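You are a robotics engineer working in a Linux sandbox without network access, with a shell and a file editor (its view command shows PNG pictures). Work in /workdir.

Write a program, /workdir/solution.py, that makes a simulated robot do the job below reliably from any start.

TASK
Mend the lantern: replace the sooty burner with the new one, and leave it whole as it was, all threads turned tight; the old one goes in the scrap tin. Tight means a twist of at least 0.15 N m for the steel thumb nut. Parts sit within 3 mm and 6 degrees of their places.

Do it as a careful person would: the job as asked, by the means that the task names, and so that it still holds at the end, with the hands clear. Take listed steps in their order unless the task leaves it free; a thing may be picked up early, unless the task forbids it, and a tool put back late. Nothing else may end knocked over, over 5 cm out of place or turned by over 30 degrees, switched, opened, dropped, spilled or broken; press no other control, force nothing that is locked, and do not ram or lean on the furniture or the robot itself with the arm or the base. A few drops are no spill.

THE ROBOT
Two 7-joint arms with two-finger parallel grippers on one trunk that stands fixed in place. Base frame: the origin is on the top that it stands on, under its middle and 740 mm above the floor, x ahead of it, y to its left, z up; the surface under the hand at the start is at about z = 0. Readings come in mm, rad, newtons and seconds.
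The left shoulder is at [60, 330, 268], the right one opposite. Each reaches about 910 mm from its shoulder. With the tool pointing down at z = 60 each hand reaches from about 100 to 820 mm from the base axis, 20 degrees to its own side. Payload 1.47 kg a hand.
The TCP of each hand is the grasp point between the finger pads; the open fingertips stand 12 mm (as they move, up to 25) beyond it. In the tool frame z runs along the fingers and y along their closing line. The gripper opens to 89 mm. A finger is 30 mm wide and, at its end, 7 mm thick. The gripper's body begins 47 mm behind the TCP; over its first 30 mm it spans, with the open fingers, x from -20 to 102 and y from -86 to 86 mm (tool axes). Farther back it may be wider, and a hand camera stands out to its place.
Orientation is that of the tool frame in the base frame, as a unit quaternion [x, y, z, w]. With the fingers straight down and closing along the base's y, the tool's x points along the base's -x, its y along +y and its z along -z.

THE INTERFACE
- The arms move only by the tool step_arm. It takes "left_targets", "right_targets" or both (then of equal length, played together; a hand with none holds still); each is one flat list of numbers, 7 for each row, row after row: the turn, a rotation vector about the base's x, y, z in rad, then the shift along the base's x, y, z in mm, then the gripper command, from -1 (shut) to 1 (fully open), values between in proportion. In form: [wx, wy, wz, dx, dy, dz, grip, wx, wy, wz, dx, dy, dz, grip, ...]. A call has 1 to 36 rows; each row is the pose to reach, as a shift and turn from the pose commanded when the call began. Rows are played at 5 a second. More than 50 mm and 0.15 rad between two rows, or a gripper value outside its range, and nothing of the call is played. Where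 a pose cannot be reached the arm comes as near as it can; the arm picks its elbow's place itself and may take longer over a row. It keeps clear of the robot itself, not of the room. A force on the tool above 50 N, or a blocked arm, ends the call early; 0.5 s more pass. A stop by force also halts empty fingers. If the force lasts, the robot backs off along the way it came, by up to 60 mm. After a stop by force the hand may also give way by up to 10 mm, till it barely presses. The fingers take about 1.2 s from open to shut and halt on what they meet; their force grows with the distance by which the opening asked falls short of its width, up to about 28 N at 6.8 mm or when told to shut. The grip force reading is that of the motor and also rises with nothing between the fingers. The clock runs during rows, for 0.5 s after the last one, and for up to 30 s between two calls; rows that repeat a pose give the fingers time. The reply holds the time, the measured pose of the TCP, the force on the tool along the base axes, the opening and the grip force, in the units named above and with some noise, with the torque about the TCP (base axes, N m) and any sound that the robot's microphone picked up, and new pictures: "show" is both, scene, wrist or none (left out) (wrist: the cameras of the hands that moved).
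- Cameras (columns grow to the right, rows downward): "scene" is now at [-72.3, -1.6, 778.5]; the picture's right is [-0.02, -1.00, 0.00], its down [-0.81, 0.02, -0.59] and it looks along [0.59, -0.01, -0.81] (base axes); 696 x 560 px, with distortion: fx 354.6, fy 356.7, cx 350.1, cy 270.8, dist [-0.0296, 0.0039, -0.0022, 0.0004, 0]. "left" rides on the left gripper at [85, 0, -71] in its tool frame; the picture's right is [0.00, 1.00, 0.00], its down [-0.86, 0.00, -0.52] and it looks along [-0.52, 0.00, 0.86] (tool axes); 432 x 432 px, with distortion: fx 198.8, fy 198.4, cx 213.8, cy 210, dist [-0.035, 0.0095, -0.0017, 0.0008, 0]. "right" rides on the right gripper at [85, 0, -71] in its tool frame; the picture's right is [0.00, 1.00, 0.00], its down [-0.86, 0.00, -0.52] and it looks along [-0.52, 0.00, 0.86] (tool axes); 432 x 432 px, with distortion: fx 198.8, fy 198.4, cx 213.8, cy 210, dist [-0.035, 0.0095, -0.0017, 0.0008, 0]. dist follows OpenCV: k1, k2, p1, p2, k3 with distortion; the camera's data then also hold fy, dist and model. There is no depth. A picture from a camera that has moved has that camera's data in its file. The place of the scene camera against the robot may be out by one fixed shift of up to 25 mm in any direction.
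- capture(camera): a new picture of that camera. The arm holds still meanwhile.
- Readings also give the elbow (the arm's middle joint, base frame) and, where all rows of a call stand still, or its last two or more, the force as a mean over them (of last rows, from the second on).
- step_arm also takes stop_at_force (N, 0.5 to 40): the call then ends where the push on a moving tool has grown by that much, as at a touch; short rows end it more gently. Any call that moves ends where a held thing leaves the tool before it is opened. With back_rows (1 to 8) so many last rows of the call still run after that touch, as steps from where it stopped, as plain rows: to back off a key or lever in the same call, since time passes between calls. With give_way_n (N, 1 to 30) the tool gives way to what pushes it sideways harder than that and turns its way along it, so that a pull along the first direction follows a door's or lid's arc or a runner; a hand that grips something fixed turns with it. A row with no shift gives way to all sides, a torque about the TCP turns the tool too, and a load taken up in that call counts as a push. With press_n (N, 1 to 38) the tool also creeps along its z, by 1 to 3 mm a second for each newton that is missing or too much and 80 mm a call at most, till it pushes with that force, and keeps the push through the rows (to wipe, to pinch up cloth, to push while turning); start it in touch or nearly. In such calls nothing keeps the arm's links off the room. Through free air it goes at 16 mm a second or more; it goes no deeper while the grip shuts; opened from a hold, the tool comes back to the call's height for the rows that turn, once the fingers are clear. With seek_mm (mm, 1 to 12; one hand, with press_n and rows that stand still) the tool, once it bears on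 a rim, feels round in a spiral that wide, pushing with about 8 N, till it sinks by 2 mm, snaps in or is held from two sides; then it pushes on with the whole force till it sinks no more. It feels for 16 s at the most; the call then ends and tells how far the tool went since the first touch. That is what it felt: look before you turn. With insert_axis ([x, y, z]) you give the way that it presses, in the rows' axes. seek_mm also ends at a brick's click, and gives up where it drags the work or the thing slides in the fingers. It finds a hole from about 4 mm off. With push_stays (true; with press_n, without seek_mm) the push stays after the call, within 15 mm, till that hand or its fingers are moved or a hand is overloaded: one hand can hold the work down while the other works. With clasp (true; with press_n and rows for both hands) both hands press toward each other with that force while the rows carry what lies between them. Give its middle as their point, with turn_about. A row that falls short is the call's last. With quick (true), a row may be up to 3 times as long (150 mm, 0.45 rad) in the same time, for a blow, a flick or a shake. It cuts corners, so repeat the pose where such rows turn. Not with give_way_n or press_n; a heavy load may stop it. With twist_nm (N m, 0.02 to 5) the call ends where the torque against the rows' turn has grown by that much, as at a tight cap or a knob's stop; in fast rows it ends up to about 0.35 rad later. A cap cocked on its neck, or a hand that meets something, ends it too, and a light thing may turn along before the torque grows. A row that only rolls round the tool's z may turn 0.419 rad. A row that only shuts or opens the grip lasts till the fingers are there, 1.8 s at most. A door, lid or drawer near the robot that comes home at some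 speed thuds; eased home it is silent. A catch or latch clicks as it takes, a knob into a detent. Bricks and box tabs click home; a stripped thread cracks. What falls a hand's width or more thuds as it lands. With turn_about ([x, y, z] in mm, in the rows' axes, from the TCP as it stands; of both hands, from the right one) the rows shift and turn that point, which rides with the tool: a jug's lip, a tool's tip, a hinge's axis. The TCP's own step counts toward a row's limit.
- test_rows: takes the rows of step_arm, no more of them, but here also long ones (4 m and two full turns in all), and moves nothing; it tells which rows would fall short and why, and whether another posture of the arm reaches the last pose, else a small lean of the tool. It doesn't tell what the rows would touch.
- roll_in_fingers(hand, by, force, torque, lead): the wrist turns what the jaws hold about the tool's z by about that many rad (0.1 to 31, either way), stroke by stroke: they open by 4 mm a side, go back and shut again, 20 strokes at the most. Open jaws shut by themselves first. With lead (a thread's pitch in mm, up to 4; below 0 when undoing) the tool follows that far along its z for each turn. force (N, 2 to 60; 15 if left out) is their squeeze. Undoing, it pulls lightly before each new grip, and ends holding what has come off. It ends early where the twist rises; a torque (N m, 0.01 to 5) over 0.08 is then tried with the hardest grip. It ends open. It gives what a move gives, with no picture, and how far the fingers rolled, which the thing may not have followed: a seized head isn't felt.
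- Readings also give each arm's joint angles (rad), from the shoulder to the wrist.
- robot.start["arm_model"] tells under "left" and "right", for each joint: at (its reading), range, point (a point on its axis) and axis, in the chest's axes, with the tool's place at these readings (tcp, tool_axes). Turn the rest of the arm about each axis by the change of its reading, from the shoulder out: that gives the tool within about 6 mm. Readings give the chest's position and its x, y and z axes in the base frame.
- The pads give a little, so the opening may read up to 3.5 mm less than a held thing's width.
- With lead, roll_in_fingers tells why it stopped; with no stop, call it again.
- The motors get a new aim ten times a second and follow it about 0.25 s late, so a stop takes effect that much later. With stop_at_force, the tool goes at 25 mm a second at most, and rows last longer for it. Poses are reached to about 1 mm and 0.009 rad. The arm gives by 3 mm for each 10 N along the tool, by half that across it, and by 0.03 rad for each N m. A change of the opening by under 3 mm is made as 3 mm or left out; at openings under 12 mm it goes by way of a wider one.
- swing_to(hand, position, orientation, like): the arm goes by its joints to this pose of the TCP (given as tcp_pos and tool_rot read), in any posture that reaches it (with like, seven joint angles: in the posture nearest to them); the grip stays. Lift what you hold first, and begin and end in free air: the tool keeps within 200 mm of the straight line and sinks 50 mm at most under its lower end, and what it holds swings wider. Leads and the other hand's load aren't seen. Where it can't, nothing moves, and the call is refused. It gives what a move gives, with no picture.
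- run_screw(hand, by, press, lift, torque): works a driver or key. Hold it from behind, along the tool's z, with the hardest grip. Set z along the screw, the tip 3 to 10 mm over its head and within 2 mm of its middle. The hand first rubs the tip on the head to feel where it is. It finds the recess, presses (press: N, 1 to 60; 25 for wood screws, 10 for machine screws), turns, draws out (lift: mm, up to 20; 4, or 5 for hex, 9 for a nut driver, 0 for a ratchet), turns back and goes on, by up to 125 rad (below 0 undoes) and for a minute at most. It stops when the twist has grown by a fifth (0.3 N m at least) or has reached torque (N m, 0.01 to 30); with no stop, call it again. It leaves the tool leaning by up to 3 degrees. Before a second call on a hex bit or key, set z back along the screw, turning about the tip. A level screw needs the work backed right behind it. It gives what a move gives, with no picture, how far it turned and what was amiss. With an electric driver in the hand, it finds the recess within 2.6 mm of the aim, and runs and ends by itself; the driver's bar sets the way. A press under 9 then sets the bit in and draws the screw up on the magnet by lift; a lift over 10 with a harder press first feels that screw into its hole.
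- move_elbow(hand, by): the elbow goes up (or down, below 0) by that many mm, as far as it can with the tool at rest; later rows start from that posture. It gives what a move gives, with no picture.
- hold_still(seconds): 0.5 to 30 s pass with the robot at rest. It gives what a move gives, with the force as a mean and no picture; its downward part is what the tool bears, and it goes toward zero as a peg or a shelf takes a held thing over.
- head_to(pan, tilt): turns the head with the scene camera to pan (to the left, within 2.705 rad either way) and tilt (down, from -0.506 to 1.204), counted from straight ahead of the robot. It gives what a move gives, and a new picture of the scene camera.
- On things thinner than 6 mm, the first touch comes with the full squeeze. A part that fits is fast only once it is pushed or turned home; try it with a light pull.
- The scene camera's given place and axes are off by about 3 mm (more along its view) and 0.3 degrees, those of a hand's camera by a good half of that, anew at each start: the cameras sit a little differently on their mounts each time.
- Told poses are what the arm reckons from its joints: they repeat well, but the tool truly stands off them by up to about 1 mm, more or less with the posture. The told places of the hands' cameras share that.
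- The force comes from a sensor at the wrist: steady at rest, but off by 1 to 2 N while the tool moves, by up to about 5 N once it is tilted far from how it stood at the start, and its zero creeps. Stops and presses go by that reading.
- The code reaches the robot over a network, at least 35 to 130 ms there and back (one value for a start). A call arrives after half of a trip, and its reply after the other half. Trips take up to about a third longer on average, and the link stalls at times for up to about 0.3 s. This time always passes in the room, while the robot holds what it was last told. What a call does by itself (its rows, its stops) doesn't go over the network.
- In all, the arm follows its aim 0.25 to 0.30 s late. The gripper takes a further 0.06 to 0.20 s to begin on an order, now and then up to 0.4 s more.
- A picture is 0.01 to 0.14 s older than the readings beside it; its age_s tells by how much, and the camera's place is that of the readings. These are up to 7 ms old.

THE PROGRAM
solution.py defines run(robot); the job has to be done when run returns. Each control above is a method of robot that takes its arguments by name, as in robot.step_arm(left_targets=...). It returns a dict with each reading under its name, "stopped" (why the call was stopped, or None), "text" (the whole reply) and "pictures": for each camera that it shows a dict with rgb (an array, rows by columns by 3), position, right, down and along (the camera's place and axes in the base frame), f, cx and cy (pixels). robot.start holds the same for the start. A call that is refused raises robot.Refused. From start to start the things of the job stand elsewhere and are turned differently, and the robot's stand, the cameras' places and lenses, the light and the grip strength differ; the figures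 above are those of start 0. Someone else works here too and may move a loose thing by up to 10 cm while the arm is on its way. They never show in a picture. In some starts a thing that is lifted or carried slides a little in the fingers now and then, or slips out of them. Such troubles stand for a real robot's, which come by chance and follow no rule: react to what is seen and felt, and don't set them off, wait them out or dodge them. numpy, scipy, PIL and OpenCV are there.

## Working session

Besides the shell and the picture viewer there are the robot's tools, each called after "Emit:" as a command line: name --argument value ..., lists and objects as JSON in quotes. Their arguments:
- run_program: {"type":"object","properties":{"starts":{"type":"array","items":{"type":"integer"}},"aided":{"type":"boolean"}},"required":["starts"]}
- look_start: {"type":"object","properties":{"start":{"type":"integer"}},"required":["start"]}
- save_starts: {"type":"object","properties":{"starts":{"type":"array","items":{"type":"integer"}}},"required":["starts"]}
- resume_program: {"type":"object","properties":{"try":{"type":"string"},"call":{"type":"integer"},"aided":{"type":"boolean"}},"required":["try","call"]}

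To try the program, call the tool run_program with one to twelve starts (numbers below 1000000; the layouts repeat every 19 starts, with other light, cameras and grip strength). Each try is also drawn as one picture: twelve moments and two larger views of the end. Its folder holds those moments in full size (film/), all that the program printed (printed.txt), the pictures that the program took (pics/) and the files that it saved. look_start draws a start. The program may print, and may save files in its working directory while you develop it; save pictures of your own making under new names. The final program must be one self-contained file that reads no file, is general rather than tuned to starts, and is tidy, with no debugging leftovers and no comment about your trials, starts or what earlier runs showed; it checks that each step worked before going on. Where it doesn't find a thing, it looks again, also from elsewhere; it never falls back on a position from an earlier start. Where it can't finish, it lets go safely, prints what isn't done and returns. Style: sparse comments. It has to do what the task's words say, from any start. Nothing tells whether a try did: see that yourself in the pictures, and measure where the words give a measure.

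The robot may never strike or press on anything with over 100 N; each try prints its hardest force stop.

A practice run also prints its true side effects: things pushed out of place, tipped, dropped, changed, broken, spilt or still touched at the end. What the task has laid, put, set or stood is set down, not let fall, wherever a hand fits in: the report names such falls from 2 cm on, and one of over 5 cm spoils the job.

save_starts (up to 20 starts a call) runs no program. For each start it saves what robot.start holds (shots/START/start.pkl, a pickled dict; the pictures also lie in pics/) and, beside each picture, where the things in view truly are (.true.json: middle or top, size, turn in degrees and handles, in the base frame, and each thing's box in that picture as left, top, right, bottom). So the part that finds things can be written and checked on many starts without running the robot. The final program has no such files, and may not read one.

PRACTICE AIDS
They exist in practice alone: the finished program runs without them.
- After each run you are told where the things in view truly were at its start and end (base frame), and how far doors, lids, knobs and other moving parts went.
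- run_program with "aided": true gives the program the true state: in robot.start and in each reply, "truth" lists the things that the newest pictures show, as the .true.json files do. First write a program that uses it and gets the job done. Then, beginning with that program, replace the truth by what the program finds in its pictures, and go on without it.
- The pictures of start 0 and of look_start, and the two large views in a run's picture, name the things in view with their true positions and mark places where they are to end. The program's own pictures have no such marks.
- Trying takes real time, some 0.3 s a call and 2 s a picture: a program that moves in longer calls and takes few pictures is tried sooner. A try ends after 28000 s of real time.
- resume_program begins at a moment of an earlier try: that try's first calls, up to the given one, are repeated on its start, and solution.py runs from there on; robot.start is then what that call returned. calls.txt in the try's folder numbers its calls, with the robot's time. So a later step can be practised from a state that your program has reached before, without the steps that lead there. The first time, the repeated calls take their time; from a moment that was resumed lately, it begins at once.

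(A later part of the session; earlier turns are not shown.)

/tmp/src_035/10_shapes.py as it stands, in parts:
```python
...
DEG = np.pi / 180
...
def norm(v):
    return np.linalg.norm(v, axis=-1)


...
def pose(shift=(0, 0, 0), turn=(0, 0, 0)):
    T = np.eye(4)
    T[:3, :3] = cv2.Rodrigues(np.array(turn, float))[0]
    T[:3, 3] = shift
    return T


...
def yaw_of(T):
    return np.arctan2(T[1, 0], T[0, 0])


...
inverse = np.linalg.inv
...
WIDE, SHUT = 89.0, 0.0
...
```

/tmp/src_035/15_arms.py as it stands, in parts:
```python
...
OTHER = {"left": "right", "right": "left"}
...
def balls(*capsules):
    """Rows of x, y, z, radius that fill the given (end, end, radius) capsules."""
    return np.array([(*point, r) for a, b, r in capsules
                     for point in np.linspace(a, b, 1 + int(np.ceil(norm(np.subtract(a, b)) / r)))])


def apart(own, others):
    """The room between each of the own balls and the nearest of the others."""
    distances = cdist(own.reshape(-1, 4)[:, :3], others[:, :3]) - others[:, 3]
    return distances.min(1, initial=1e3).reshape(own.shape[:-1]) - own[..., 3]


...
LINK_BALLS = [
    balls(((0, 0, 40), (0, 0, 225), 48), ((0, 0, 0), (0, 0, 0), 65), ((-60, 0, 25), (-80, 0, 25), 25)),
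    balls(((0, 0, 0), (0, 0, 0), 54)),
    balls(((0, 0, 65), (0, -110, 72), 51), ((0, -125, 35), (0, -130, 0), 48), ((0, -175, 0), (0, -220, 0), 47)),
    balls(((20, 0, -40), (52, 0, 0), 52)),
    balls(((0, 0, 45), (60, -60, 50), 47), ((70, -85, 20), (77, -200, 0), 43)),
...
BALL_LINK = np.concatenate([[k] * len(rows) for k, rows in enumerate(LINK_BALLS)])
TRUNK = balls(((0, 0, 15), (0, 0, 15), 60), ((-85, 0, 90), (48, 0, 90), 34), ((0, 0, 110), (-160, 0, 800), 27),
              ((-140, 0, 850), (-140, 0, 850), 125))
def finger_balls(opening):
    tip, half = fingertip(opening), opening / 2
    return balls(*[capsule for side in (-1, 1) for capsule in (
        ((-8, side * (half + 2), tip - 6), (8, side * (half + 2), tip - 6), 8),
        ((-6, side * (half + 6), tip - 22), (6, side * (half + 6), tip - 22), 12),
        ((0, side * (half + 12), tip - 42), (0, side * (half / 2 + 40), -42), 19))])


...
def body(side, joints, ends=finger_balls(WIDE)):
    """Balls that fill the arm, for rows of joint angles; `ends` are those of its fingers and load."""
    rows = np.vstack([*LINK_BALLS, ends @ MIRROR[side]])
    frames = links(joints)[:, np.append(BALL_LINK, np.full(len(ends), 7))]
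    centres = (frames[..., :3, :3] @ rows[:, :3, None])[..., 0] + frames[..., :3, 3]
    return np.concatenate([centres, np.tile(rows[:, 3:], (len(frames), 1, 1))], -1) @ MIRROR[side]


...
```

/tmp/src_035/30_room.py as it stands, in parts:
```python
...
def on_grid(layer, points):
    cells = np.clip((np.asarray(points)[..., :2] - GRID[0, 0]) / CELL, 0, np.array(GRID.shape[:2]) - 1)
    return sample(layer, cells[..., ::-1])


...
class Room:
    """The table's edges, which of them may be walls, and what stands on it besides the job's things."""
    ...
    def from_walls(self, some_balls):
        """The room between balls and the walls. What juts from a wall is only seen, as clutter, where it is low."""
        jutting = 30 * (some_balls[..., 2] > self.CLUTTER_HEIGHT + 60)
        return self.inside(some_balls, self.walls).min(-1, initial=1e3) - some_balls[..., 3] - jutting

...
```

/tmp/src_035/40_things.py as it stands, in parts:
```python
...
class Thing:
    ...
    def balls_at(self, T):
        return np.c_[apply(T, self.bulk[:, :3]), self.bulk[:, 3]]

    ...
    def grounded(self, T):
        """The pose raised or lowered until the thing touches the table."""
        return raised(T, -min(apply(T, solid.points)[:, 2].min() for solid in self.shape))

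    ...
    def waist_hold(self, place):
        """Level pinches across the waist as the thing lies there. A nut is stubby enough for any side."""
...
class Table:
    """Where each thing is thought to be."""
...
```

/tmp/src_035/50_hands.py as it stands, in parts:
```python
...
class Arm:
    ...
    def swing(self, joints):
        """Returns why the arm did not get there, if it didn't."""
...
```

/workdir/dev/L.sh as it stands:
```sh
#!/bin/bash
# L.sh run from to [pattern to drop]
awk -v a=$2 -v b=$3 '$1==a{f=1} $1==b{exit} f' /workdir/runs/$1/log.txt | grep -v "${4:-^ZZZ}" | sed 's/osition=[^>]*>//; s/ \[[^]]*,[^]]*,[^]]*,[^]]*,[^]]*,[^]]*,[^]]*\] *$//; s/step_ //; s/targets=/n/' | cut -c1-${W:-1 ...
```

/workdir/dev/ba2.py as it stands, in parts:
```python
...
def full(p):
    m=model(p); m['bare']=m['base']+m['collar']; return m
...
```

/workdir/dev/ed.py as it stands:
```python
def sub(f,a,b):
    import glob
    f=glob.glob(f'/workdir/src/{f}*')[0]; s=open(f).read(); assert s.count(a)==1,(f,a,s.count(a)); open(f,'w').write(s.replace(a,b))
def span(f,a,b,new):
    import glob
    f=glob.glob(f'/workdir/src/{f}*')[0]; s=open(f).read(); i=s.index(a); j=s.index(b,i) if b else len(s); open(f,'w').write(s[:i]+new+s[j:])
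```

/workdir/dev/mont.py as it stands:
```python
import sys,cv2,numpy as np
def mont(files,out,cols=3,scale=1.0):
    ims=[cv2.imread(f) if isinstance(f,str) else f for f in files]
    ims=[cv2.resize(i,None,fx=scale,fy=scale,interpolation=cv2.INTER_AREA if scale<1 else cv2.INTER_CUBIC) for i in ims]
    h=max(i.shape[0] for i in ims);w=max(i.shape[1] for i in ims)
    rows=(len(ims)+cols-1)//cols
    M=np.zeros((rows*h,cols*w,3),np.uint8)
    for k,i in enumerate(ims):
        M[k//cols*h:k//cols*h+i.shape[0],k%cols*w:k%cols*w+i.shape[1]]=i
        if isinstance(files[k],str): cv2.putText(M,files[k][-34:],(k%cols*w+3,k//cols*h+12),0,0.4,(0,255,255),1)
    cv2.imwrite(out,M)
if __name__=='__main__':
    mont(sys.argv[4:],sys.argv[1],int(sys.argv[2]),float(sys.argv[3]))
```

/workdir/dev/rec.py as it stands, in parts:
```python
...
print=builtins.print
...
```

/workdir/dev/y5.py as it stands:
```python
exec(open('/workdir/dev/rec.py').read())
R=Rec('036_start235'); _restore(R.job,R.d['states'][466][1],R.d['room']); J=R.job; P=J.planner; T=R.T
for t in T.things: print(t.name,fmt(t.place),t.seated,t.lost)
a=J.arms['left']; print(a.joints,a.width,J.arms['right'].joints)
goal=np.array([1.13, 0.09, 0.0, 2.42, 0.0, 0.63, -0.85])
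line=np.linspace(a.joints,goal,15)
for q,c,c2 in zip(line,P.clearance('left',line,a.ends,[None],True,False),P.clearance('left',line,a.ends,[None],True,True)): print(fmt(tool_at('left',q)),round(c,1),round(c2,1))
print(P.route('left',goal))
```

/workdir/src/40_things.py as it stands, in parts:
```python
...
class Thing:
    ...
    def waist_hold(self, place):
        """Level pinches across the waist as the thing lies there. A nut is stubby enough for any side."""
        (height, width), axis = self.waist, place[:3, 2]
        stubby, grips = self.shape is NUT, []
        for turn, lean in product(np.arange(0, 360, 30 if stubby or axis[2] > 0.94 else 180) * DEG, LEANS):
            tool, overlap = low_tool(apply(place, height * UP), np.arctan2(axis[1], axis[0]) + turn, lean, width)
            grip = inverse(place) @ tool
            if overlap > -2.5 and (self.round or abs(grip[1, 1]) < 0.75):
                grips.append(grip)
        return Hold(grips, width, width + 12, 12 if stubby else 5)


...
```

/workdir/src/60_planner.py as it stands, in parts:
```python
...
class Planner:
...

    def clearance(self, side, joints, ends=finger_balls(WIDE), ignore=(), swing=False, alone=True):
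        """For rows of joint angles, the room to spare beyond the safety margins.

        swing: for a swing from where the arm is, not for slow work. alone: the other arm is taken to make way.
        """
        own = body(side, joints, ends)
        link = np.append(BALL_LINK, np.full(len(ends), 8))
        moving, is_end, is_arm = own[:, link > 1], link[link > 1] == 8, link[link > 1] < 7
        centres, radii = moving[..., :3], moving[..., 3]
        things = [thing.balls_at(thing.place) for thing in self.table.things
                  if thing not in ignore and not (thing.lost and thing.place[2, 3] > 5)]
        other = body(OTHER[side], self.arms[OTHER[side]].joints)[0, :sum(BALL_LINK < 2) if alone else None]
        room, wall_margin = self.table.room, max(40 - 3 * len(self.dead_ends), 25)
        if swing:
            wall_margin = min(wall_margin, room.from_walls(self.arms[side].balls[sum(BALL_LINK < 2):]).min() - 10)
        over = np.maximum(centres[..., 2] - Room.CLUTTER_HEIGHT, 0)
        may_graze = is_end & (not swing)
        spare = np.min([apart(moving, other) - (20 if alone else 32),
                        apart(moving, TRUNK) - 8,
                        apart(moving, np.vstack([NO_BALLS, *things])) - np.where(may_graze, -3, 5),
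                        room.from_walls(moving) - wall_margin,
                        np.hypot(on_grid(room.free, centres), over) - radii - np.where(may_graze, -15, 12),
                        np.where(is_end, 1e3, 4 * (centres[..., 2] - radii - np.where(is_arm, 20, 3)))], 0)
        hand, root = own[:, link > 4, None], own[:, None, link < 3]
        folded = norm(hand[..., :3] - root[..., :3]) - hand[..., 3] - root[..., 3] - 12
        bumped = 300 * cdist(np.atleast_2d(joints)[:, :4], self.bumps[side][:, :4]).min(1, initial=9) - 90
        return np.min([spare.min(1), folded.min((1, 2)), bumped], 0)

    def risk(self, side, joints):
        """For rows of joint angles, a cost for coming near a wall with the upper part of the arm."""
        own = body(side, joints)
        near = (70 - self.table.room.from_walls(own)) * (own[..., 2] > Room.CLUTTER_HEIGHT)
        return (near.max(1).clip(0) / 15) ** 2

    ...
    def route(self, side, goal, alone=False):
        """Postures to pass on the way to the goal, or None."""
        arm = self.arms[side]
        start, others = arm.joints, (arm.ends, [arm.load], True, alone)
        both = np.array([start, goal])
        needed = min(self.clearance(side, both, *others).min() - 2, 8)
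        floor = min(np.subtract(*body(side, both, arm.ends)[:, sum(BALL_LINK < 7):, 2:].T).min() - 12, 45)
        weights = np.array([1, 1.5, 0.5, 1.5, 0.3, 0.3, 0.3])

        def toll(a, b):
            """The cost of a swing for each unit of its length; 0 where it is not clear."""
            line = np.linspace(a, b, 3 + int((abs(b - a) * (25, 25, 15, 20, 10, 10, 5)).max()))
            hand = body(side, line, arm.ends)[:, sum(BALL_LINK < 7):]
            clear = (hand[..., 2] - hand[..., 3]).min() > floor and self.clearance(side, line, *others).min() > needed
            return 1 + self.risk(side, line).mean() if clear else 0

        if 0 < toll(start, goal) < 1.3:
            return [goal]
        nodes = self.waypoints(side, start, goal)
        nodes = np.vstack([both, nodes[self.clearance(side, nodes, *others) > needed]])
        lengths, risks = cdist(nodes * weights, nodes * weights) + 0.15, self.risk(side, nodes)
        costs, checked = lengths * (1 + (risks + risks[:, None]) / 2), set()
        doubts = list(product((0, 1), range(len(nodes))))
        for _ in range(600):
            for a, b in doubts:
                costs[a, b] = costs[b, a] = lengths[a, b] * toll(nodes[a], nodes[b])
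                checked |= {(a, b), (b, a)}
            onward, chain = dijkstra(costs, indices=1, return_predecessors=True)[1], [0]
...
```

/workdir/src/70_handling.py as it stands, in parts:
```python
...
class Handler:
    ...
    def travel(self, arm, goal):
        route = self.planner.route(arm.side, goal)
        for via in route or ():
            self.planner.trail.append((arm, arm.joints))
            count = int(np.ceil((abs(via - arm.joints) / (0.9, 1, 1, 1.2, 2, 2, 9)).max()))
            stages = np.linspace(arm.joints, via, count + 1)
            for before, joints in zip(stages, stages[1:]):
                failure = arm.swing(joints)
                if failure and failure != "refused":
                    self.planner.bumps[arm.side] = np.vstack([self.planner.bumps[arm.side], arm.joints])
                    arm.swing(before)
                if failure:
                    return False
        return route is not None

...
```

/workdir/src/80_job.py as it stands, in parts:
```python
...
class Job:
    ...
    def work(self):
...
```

```bash
cd /workdir/dev && cat > e35.py <<'E'
from ed import *
span('60','    def clearance(self','    def risk(self','''    def margins(self, side, joints, ends=finger_balls(WIDE), ignore=(), swing=False, alone=True):
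        """For rows of joint angles, the room to spare beyond the safety margin of each obstacle.

        swing: for a swing from where the arm is, not for slow work. alone: the other arm is taken to make way.
        """
        joints = np.atleast_2d(joints)
        own = body(side, joints, ends)
        link = np.append(BALL_LINK, np.full(len(ends), 8))
        moving, is_end, is_arm = own[:, link > 1], link[link > 1] == 8, link[link > 1] < 7
        centres, radii = moving[..., :3], moving[..., 3]
        things = [thing.balls_at(thing.place) for thing in self.table.things
                  if thing not in ignore and not (thing.lost and thing.place[2, 3] > 5)]
        other = body(OTHER[side], self.arms[OTHER[side]].joints)[0, :sum(BALL_LINK < 2) if alone else None]
        room, wall_margin = self.table.room, max(40 - 3 * len(self.dead_ends), 25)
        if swing:
            wall_margin = min(wall_margin, room.from_walls(self.arms[side].balls[sum(BALL_LINK < 2):]).min() - 10)
        over = np.maximum(centres[..., 2] - Room.CLUTTER_HEIGHT, 0)
        may_graze = is_end & (not swing)
        hand, root = own[:, link > 4, None], own[:, None, link < 3]
        spares = [apart(moving, other) - (20 if alone else 32),
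                  apart(moving, TRUNK) - 8,
                  *[apart(moving, bulk) - np.where(may_graze, -3, 5) for bulk in things],
                  room.from_walls(moving) - wall_margin,
                  np.hypot(on_grid(room.free, centres), over) - radii - np.where(may_graze, -15, 12),
                  np.where(is_end, 1e3, 4 * (centres[..., 2] - radii - np.where(is_arm, 20, 3))),
                  norm(hand[..., :3] - root[..., :3]) - hand[..., 3] - root[..., 3] - 12,
                  300 * cdist(joints[:, :4], self.bumps[side][:, :4]) - 90,
                  # With the wrist behind the shoulder's upright, a swing may end in another posture than that asked.
                  300 * (joints[:, 1] + 0.55 * joints[:, 3]) + 50]
        return np.stack([spare.min(tuple(range(1, spare.ndim)), initial=1e3) for spare in spares], -1)

    def clearance(self, *arguments, **options):
        return self.margins(*arguments, **options).min(1)

''')
sub('60','needed = min(self.clearance(side, both, *others).min() - 2, 8)','needed = np.minimum(self.margins(side, both, *others).min(0) - 2, 8)')
sub('60','''        def toll(a, b):''','''        def is_clear(joints):
            return (self.margins(side, joints, *others) > needed).all(1)

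        def toll(a, b):''')
sub('60','and self.clearance(side, line, *others).min() > needed','and is_clear(line).all()')
sub('60','nodes[self.clearance(side, nodes, *others) > needed]','nodes[is_clear(nodes)]')
sub('70','(0.9, 1, 1, 1.2, 2, 2, 9)','(0.9, 1, 1, 1.2, 1, 1, 9)')
E
python e35.py && cd .. && python dev/y5.py && cat dev/fake.py | head -80
```

```text
lantern (366.4 -160.7 0.0 y-157.5 t0.0) False False
scrap tin (401.1 14.1 0.0 y12.2 t0.0) False False
first thumb nut (240.3 -48.8 -0.0 y-158.3 t0.0) False False
second thumb nut (209.0 -178.2 -0.0 y-0.0 t0.0) False False
hood (366.2 -161.0 144.0 y-156.9 t0.0) True False
globe (366.0 -160.5 50.0 y-157.5 t0.0) True False
sooty burner (366.4 -160.7 36.0 y-157.5 t0.0) True False
new burner (561.8 138.4 0.0 y83.9 t0.0) False False
[ 0.88  0.4   0.09  1.4   0.09  1.37 -1.79] 19.9 [-0.69 -0.94  0.46  2.18  0.38  1.83 -0.56]
(375.1 -159.2 267.9 y-156.5 t172.5) -23.5 24.6
(367.2 -157.7 253.4 y-153.2 t173.2) -16.6 9.6
(358.9 -155.1 238.8 y-149.9 t173.8) -8.8 -6.8
(350.3 -151.6 224.3 y-146.7 t174.5) -19.0 -19.0
(341.4 -147.0 209.8 y-143.5 t175.2) -20.7 -20.7
(332.2 -141.4 195.5 y-140.3 t175.8) -19.1 -19.1
(322.8 -134.8 181.3 y-137.2 t176.4) -16.7 -16.7
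(313.1 -127.3 167.3 y-134.2 t177.0) -17.7 -17.7
(303.1 -118.8 153.5 y-131.1 t177.5) -18.1 -18.1
(293.0 -109.4 140.0 y-128.1 t178.0) -12.0 -12.0
(282.6 -99.2 126.8 y-125.1 t178.5) 1.4 1.4
(272.0 -88.0 113.9 y-122.2 t179.0) 17.4 17.4
(261.2 -76.1 101.4 y-119.2 t179.4) 35.7 35.7
(250.2 -63.3 89.2 y-116.3 t179.7) 35.4 35.4
(239.1 -49.7 77.5 y-113.4 t179.9) 24.8 24.8
[array([ 0.98,  0.16,  0.09,  1.74, -0.01,  1.25, -1.79]), array([ 1.13,  0.09,  0.  ,  2.42,  0.  ,  0.63, -0.85])]
# kinematic stand-in to shake out code errors: vision is stubbed with the truth
from lib import *
WIN={**dict.fromkeys((0,2,7,14,16,17),-90),**dict.fromkeys((3,4,5,6,8,9,13,18),0),**dict.fromkeys((1,10,12),-46),11:134,15:-136}
class Fake:
    class Refused(Exception): pass
    def __init__(s,i):
        s.d=load(f'0{23 if i<10 else 24}_start{i}'); s.start=s.d['start']; s.r=dict(s.start,stopped=None); s.n=0; s.t=0; s.i=i; s.tw=0
        s.T={h:pose(s.start[h+'_tcp_pos'],Rotation.from_quat(s.start[h+'_tool_rot']).as_rotvec()) for h in HANDS}
    def set(s,h,T,q=None,stopped=None):
        s.n+=1; s.T[h]=T; s.r=dict(s.r,stopped=stopped); s.r[h+'_tcp_pos']=T[:3,3]; s.r[h+'_tool_rot']=Rotation.from_matrix(T[:3,:3]).as_quat()
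        if q is None:
            q,ok=postures(h,T,s.r[h+'_joint angles'][2]); q=q[0]
            if not ok[0]: print('UNREACH',fmt(T))
        s.r[h+'_joint angles']=q; return s.r
    def head_to(s,pan,tilt): return s.d['head'][int(np.argmin(abs(np.array([1.1,2.2,-1.1,-2.2,0])-pan)))]
    def capture(s,camera): s.pics=getattr(s,'pics',0)+1; return s.start
    def swing_to(s,hand,position,orientation,like):
        b=body(hand,np.linspace(s.r[hand+'_joint angles'],like,12)); E=s.job.table.room.edges; w=WIN[s.i]*DEG; e=E[np.argmax(E[:,:2]@[np.cos(w),np.sin(w)])]
        D=np.where(b[...,2]>380,Room.inside(b,e[None])[...,0]-b[...,3],999).min(1); s.sw=getattr(s,'sw',0)+1
        import inspect
        if D.min()<80: print(f'<{inspect.stack()[4].function}/{inspect.stack()[6].function[:5]} {np.round(like[:4],1)} {hand[0]} {D[0]:.0f} {D.min():.0f} {D[-1]:.0f}>',end=' ')
        s.t+=2; return s.set(hand,pose(position,Rotation.from_quat(orientation).as_rotvec()),like)
    def hold_still(s,seconds):
        s.t+=.7
        for h in HANDS: s.r[h+'_torque']=[0,0,0]
        return s.r
    def step_arm(s,stop_at_force=None,twist_nm=None,**kw):
        (k,rows),=kw.items(); h=k.split('_')[0]; R=np.reshape(rows,(-1,7)); d=np.diff(np.vstack([np.zeros(7),R]),axis=0); s.t+=.6+.2*len(R)
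        assert norm(d[:,3:6]).max()<=50 and norm(d[:,:3]).max()<=0.419 and len(R)<=36
        T=pose(turn=R[-1,:3])@s.T[h]; T[:3,3]=s.T[h][:3,3]+R[-1,3:6]; w=(R[-1,6]+1)/2*89; a=s.job.arms[h]; st=None
        if w<1: w=s.way.hold.width
        s.r=dict(s.r); s.r[h+'_gripper_width']=w; s.r[h+'_torque']=[0,0,.25]
        if stop_at_force in(2,3,6) and R[-1,5]<0: T=raised(T,5); st='touch'
        if twist_nm==0.08 and s.cur.place[2,3]<156.1: st='twist'
        return s.set(h,T,None,st)
def sim(i):
    t=time.time(); R=Fake(i); tr={t['name']:t for r in R.d['head']+[R.start] for t in r['truth']}; s={'truth':list(tr.values())}
    TR={'lantern':truth(s,'base'),'new burner':truth(s,'new'),'scrap tin':standing(*tr['lan scrap']['top'][:2],0,tr['lan scrap']['yaw']*DEG)}
    def find(self,thing,views,near): self.settle(thing,TR.pop(thing.name,thing.place)); return True
    Eyes.find=find; Eyes.confirm=Eyes.check_grip=lambda *a:None; Eyes.calibrate_hand=lambda *a:None
    def reach(self,thing,way,*a): R.cur=thing; R.way=way; print(thing.name[:3]+':'+way.side[0],end=' '); return _reach(self,thing,way,*a)
    Handler.reach=reach
    print(i,end=' '); R.job=Job(R); R.job.work(); print('    calls',R.n,'swings',R.sw,'pics',R.pics,'t',round(R.t),'cpu',round(time.time()-t),R.job.eyes.head_shift.round(),flush=True)
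_reach=Handler.reach
if __name__=='__main__':
    for i in map(int,sys.argv[1:]): sim(i)
```

```bash
cd /workdir && (cd dev; (python fake.py 0 2 4 6 8 10 12 14 16 18 > /tmp/f0.txt 2>&1 &) ; (python fake.py 1 3 5 7 9 11 13 15 17 > /tmp/f1.txt 2>&1 &) ); W=260 bash dev/L.sh 036_start191 358 368; grep -n "PRINT" runs/036_start191/log.txt | cut -c1-200 | head -30; grep -n "PRINT" runs/036_start246/log.txt | cut -c1-200 | head -30
```

```text
358 capture {'camera': 'left'}
  FALLEN globe True (550.8 413.0 47.1 y-87.7 t102.9) 3 [0.3, 0.45, 0.4, 0.79, 0.9] err(47.8 2.0 75.1 y0) truetilt 104
STEP fit the globe call 358 t 663.0 cpu 52
  RESCUE globe (550.8 413.0 47.1 y-87.7 t102.9) ('left', '(456.1 409.2 34.7 y2.3 t160.0)', '(460.2 510.0 34.3 y-0.0 t160.0)', '(555.0 510.0 46.7 y-89.9 t102.9)', [-0.37, 0.44, 0.0, 2.03, -0.15, 1.0, -0.27])
359 668.2 swing l like=[-0.14, 0.03, -0.02, 2.06, 0.0, 1.05, 2.46]  [527.5, 404.6, 207.7] y150.0 F [0.0, -0.2, 0.2] T 0.0 w 88.8
360 672.0 swing l like=[-0.17, 0.31, 0.0, 2.07, -0.05, 1.11, -0.1]  [472.0, 409.8, 79.5] y2.3 F [0.5, -0.7, -0.2] T -0.05 w 88.8
361 672.8 l n1 -> [472.2, 410.0, 79.9] y2.3 F [0.5, -0.7, -0.2] T -0.05 w 88.8  
362 674.0 l n1 -> [472.2, 410.0, 79.9] y2.3 F [0.6, -0.8, -0.3] T -0.05 w 62.1  
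363 674.9 l n1 -> [472.2, 409.9, 79.9] y2.3 F [0.5, -0.8, -0.3] T -0.05 w 62.1  
364 677.8 l n10 t_force=4 -> [456.6, 409.3, 37.3] y2.3 F [0.5, -0.8, -0.2] T -0.06 w 62.1  stopped in row 10 (left hand): the force on the tool changed by as much as was asked; the 
PRINT While trying to fit the globe: the fingers met something on their way to the globe
365 679.0 l n3 -> [464.0, 409.7, 55.9] y2.3 F [0.4, -0.6, -0.2] T -0.04 w 62.1  
366 680.3 l n3 -> [471.6, 409.7, 80.0] y2.3 F [0.5, -0.9, -0.3] T -0.05 w 62.1  
367 682.3 swing l like=[-0.17, -0.0, 0.0, 1.86, 0.0, 1.28, -0.17]  [531.5, 412.8, 288.8] y0.1 F [0.2, -0.1, 0.0] T 0.01 w 62.1
160:PRINT While trying to take off the first thumb nut: toppled on purpose
281:PRINT While trying to take off the second thumb nut: toppled on purpose
333:PRINT While trying to take off the hood: toppled on purpose
389:PRINT While trying to take off the globe: toppled on purpose
423:PRINT While trying to fit the globe: the fingers met something on their way to the globe
456:PRINT While trying to fit the globe: the fingers met something on their way to the globe
489:PRINT While trying to fit the globe: the fingers met something on their way to the globe
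522:PRINT While trying to fit the globe: the fingers met something on their way to the globe
555:PRINT While trying to fit the globe: the fingers met something on their way to the globe
588:PRINT While trying to fit the globe: the fingers met something on their way to the globe
621:PRINT While trying to fit the globe: the fingers met something on their way to the globe
769:PRINT While trying to fit the globe: there is no free way for the left arm
776:PRINT While trying to fit the globe: there is no free way for the left arm
783:PRINT While trying to fit the globe: there is no free way for the left arm
790:PRINT While trying to fit the globe: there is no free way for the left arm
797:PRINT While trying to fit the globe: there is no free way for the left arm
804:PRINT While trying to let go safely: there is no free way for the left arm
810:PRINT Not done: fit the globe; fit the hood; fit the first thumb nut; fit the second thumb nut; move the hands clear
140:PRINT While trying to take off the first thumb nut: the first thumb nut slipped out of the fingers
269:PRINT While trying to take off the second thumb nut: toppled on purpose
326:PRINT While trying to take off the hood: toppled on purpose
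432:PRINT While trying to take off the globe: toppled on purpose
470:PRINT While trying to fit the globe: the fingers met something on their way to the globe
505:PRINT While trying to fit the globe: the fingers met something on their way to the globe
543:PRINT While trying to fit the globe: the fingers met something on their way to the globe
577:PRINT While trying to fit the globe: the fingers met something on their way to the globe
675:PRINT While trying to fit the globe: there is no free way for the left arm
1142:PRINT The lantern is mended.
```

```bash
cd /workdir && cat > dev/y9.py <<'E'
exec(open('/workdir/dev/rec.py').read())
T=Table()
for th in (T.globe,T.hood,T.new):
    for tilt,spin in th.rests:
        place=th.grounded(pose(turn=(tilt*DEG,0,0))@pose(turn=(0,0,spin*DEG)))
        h=th.waist_hold(place)
        print(th.name,tilt,spin,[(round(yaw_of(place@g)/DEG),round(np.arcsin((place@g)[2,0])/DEG),round(apart(LINK_BALLS[7],th.balls_at(inverse(g))).min())) for g in h.grips][:18])
E
python dev/y9.py; grep -h "RESCUE globe" runs/036*/log.txt | cut -c1-170 | awk '{print $6,$7,$12,$13,$17,$18,$22,$23}' | sort | uniq -c | head -40; cat /tmp/f0.txt /tmp/f1.txt
```

```text
globe 0 0 [(0, -40, 41), (0, -30, 42), (0, -20, 44), (0, 0, 45), (0, 20, 44), (0, 30, 42), (0, 40, 41), (0, 50, 39), (0, 60, 36), (30, -40, 41), (30, -30, 42), (30, -20, 44), (30, 0, 45), (30, 20, 44), (30, 30, 42), (30, 40, 41), (30, 50, 39), (30, 60, 36)]
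globe 103.5 0 [(-90, -40, 36), (-90, -30, 33), (-90, -20, 30), (-90, 0, 22), (-90, 20, 3), (-90, 30, -6), (-90, 40, -17), (-90, 50, -29), (-90, 60, -40), (90, -40, -17), (90, -30, -6), (90, -20, 3), (90, 0, 20), (90, 20, 30), (90, 30, 33), (90, 40, 36), (90, 50, 38), (90, 60, 40)]
hood 0 0 [(60, -40, 30), (60, -30, 28), (60, -20, 26), (60, 0, 25), (60, 20, 26), (60, 30, 28), (60, 40, 30), (60, 50, 30), (60, 60, 29), (90, -40, 30), (90, -30, 28), (90, -20, 26), (90, 0, 25), (90, 20, 26), (90, 30, 28), (90, 40, 30), (90, 50, 30), (90, 60, 29)]
hood 100 -22 [(-90, -40, 29), (-90, -30, 28), (-90, -20, 26), (-90, 0, 22), (-90, 20, 16), (-90, 30, 13), (-90, 40, 11), (-90, 50, 9), (-90, 60, 7), (90, -40, 11), (90, -30, 13), (90, -20, 16), (90, 0, 22), (90, 20, 26), (90, 30, 28), (90, 40, 29), (90, 50, 30), (90, 60, 30)]
hood 100 0 [(-90, -40, 29), (-90, -30, 28), (-90, -20, 26), (-90, 0, 22), (-90, 20, 16), (-90, 30, 13), (-90, 40, 11), (-90, 50, 9), (-90, 60, 7), (90, -40, 11), (90, -30, 13), (90, -20, 16), (90, 0, 22), (90, 20, 26), (90, 30, 28), (90, 40, 29), (90, 50, 30), (90, 60, 30)]
hood 100 22 [(-90, -40, 29), (-90, -30, 28), (-90, -20, 26), (-90, 0, 22), (-90, 20, 16), (-90, 30, 13), (-90, 40, 11), (-90, 50, 9), (-90, 60, 7), (90, -40, 11), (90, -30, 13), (90, -20, 16), (90, 0, 22), (90, 20, 26), (90, 30, 28), (90, 40, 29), (90, 50, 30), (90, 60, 30)]
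hood 124 -30 [(-90, -40, 25), (-90, -30, 23), (-90, -20, 19), (-90, 0, 12), (-90, 20, 10), (-90, 30, 8), (-90, 40, 6), (-90, 50, 6), (-90, 60, 6), (90, -40, 6), (90, -30, 8), (90, -20, 10), (90, 0, 12), (90, 20, 19), (90, 30, 23), (90, 40, 25), (90, 50, 27), (90, 60, 29)]
hood 124 -10 [(-90, -40, 25), (-90, -30, 23), (-90, -20, 21), (-90, 0, 15), (-90, 20, 10), (-90, 30, 8), (-90, 40, 6), (-90, 50, 6), (-90, 60, 6), (90, -40, 6), (90, -30, 8), (90, -20, 10), (90, 0, 15), (90, 20, 21), (90, 30, 23), (90, 40, 25), (90, 50, 27), (90, 60, 29)]
hood 124 10 [(-90, -40, 25), (-90, -30, 23), (-90, -20, 21), (-90, 0, 15), (-90, 20, 10), (-90, 30, 8), (-90, 40, 6), (-90, 50, 6), (-90, 60, 6), (90, -40, 6), (90, -30, 8), (90, -20, 10), (90, 0, 15), (90, 20, 21), (90, 30, 23), (90, 40, 25), (90, 50, 27), (90, 60, 29)]
hood 124 30 [(-90, -40, 25), (-90, -30, 23), (-90, -20, 19), (-90, 0, 12), (-90, 20, 10), (-90, 30, 8), (-90, 40, 6), (-90, 50, 6), (-90, 60, 6), (90, -40, 6), (90, -30, 8), (90, -20, 10), (90, 0, 12), (90, 20, 19), (90, 30, 23), (90, 40, 25), (90, 50, 27), (90, 60, 29)]
new burner 0 0 [(60, -40, 31), (60, -30, 29), (60, -20, 27), (60, 0, 23), (60, 20, 27), (60, 30, 29), (60, 40, 31), (60, 50, 32), (60, 60, 32), (90, -40, 31), (90, -30, 29), (90, -20, 27), (90, 0, 23), (90, 20, 27), (90, 30, 29), (90, 40, 31), (90, 50, 32), (90, 60, 31)]
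new burner 139 33 [(-90, -40, 25), (-90, -30, 25), (-90, -20, 25), (-90, 0, 25), (-90, 20, 25), (-90, 30, 25), (-90, 40, 25), (-90, 50, 25), (-90, 60, 25), (90, -40, 25), (90, -30, 25), (90, -20, 25), (90, 0, 25), (90, 20, 25), (90, 30, 25), (90, 40, 25), (90, 50, 24), (90, 60, 24)]
new burner 139 -33 [(-90, -40, 25), (-90, -30, 25), (-90, -20, 25), (-90, 0, 25), (-90, 20, 25), (-90, 30, 25), (-90, 40, 25), (-90, 50, 25), (-90, 60, 25), (90, -40, 25), (90, -30, 25), (90, -20, 25), (90, 0, 25), (90, 20, 25), (90, 30, 25), (90, 40, 25), (90, 50, 24), (90, 60, 24)]
new burner 149 0 [(-90, -40, 25), (-90, -30, 25), (-90, -20, 25), (-90, 0, 25), (-90, 20, 25), (-90, 30, 25), (-90, 40, 25), (-90, 50, 25), (-90, 60, 25), (90, -40, 25), (90, -30, 25), (90, -20, 25), (90, 0, 25), (90, 20, 25), (90, 30, 25), (90, 40, 25), (90, 50, 25), (90, 60, 24)]
      1 y-114.3 t98.1) y155.7 t150.0)', y-90.0 t120.0)', y0.1 t8.1)',
      1 y-140.8 t103.0)      
      1 y-53.7 t103.1)      
      1 y-76.1 t102.8) y-166.2 t150.0)', y0.0 t120.0)', y89.5 t12.8)',
      1 y-87.7 t102.9) y2.3 t160.0)', y-0.0 t160.0)', y-89.9 t102.9)',
      1 y-88.1 t102.9) y1.9 t160.0)', y-0.0 t160.0)', y-90.0 t102.9)',
      1 y-88.2 t102.6) y1.8 t160.0)', y45.0 t160.0)', y-45.0 t102.6)',
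      1 y-88.2 t102.9) y1.8 t160.0)', y90.0 t160.0)', y0.0 t102.9)',
      1 y-88.2 t103.1) y1.8 t160.0)', y-0.0 t160.0)', y-90.0 t103.1)',
      1 y-88.3 t102.7) y1.7 t160.0)', y-0.0 t160.0)', y-90.0 t102.7)',
      1 y-88.3 t103.1) y1.7 t160.0)', y45.0 t160.0)', y-45.0 t103.1)',
      1 y-90.2 t103.6) y179.8 t140.0)', y45.0 t120.0)', y134.9 t3.6)',
      1 y-92.4 t103.3) y177.7 t160.0)', y0.0 t120.0)', y90.4 t23.3)',
      1 y133.7 t103.1)      
      1 y135.9 t96.8) y45.9 t150.0)', y-90.0 t120.0)', y0.3 t6.8)',
      1 y166.9 t98.0) y-103.0 t160.0)', y-0.0 t160.0)', y-90.0 t98.0)',
      1 y170.2 t103.2) y-99.7 t160.0)', y135.0 t160.0)', y45.0 t103.2)',
      1 y171.2 t103.1) y81.2 t140.0)', y180.0 t140.0)', y-90.0 t103.1)',
      1 y173.2 t103.2) y83.2 t140.0)', y180.0 t140.0)', y-90.1 t103.2)',
      1 y173.4 t103.3) y-96.8 t150.0)', y-0.0 t150.0)', y-89.8 t103.3)',
      1 y44.9 t103.6) y-45.0 t140.0)', y-135.0 t120.0)', y-44.8 t3.6)',
      1 y68.4 t103.6) y-21.6 t160.0)', y45.0 t120.0)', y135.0 t23.6)',
      1 y72.1 t99.0) y-17.8 t140.0)', y-135.0 t120.0)', y-44.6 t1.0)',
1 lan:l fir:l sec:l hoo:l glo:l soo:l new:l glo:l hoo:l fir:l sec:l lan:l The lantern is mended.
    calls 447 swings 50 pics 47 t 737 cpu 34 [ -6.  -9. -10.]
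```

```bash
cd /workdir/dev && cat > e36.py <<'E'
from ed import *
sub('40','''            if overlap > -2.5 and (self.round or abs(grip[1, 1]) < 0.75):''','''            palm_room = apart(LINK_BALLS[-1], self.balls_at(inverse(grip))).min()
            if overlap > -2.5 and palm_room > 8 and (self.round or abs(grip[1, 1]) < 0.75):''')
sub('70','''                failure = arm.swing(joints)
''','''                failure = arm.swing(joints)
                if failure == "refused":
                    failure = arm.swing((before + joints) / 2) or arm.swing(joints)
''')
E
python e36.py; sleep 420; cat /tmp/f0.txt /tmp/f1.txt | cut -c1-400
```

```text
0 <<genexpr>/clear [-0.2 -0.3  0.4  1.8] r 63 63 98> fir:l sec:l hoo:l glo:l soo:l new:l glo:l hoo:l fir:l sec:l The lantern is mended.
    calls 416 swings 50 pics 43 t 693 cpu 43 [-12.   4. -11.]
2 <<genexpr>/clear [-0.1 -0.2  0.4  1.8] r 68 68 95> lan:l fir:l sec:l hoo:l glo:l <<genexpr>/go [-0.2 -0.1  0.4  1.7] r 130 79 79> soo:l new:l glo:l hoo:l <<genexpr>/go [-0.7 -0.9  0.4  2.2] r 79 79 133> <<genexpr>/go [-0.2 -0.1  0.4  1.7] r 133 79 79> fir:l sec:l lan:l <<genexpr>/clear [-0.7 -0.9  0.4  2.2] r 79 79 133> The lantern is mended.
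    calls 455 swings 58 pics 47 t 749 cpu 48 [ -8.   5. -11.]
4 lan:r fir:l sec:l hoo:l glo:l soo:l new:l glo:l hoo:l fir:l sec:l lan:l The lantern is mended.
    calls 456 swings 60 pics 47 t 755 cpu 34 [-8.  4.  0.]
6 lan:r fir:r sec:r hoo:r glo:r soo:r new:r glo:r hoo:r fir:r sec:r lan:r The lantern is mended.
    calls 445 swings 48 pics 47 t 751 cpu 38 [-8. -6. -5.]
8 lan:r fir:r sec:r hoo:r glo:r soo:r new:r glo:r hoo:r fir:r sec:r lan:r The lantern is mended.
    calls 454 swings 57 pics 47 t 758 cpu 52 [ 9. 17. -1.]
10 fir:r sec:r hoo:r glo:r soo:r new:r glo:r hoo:r fir:r sec:r The lantern is mended.
    calls 411 swings 45 pics 43 t 683 cpu 36 [  5.  -1. -14.]
12 lan:r fir:r sec:r hoo:r glo:r soo:r soo:l new:r glo:r hoo:r fir:r sec:r lan:r The lantern is mended.
    calls 485 swings 74 pics 50 t 798 cpu 71 [  3.  -1. -16.]
14 <<genexpr>/clear [-0.2 -0.6  0.3  2. ] r 69 69 114> lan:l fir:l sec:l hoo:l glo:l soo:l new:l glo:l hoo:l fir:l sec:l lan:l The lantern is mended.
    calls 448 swings 51 pics 47 t 735 cpu 37 [-16.   7. -14.]
16 <<genexpr>/clear [ 0.  -0.1  0.4  1.7] r 59 59 91> fir:l sec:l hoo:l glo:l soo:l new:l glo:l hoo:l fir:l sec:l The lantern is mended.
    calls 413 swings 47 pics 43 t 687 cpu 26 [-12.  -5. -12.]
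18 lan:r fir:r sec:r hoo:r glo:r soo:r new:r glo:r hoo:r fir:r sec:r lan:r The lantern is mended.
    calls 448 swings 51 pics 47 t 735 cpu 34 [-10.   6.  -5.]
1 lan:l fir:l sec:l hoo:l glo:l soo:l new:l glo:l hoo:l fir:l sec:l lan:l The lantern is mended.
    calls 447 swings 50 pics 47 t 737 cpu 34 [ -6.  -9. -10.]
3 lan:l fir:l sec:l hoo:l glo:l soo:l new:l glo:l hoo:l fir:l sec:l lan:l The lantern is mended.
    calls 458 swings 61 pics 47 t 768 cpu 49 [ 4. -0. -6.]
5 lan:r fir:r sec:r hoo:r glo:r soo:r new:r glo:r hoo:r fir:r sec:r lan:r The lantern is mended.
    calls 447 swings 50 pics 47 t 746 cpu 43 [-8. -0.  1.]
7 <<genexpr>/clear [-0.7 -0.9  0.4  2.2] r 59 59 138> lan:l fir:l <<genexpr>/untan [-0.2 -0.1  0.4  1.7] r 128 74 74> sec:l <<genexpr>/go [-0.7 -0.9  0.4  2.2] r 74 74 128> hoo:l <<genexpr>/go [-0.2 -0.1  0.4  1.7] r 128 74 74> glo:l <<genexpr>/go [-0.7 -0.9  0.4  2.2] r 74 74 128> soo:l new:l glo:l hoo:l fir:l sec:l lan:l The lantern is mended.
    calls 455 swings 58 pics 47 t 754 cpu 160 [-9.  4. -8.]
9 lan:l fir:l sec:l hoo:l glo:l soo:l new:l glo:l hoo:l fir:l sec:l lan:l The lantern is mended.
    calls 449 swings 52 pics 47 t 751 cpu 58 [-6.  1. -3.]
11 lan:r fir:r sec:r hoo:r glo:r soo:r new:r glo:r hoo:r fir:r sec:r lan:r The lantern is mended.
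    calls 477 swings 80 pics 47 t 796 cpu 50 [-19.   3.   5.]
13 lan:l fir:l sec:l hoo:l glo:l soo:l new:l glo:l hoo:l fir:l sec:l lan:l The lantern is mended.
    calls 446 swings 49 pics 47 t 740 cpu 38 [-1.  3. -1.]
15 fir:r sec:l hoo:r glo:r soo:r new:r glo:r hoo:r fir:r sec:l The lantern is mended.
    calls 428 swings 58 pics 46 t 712 cpu 17 [ -2.   4. -12.]
```

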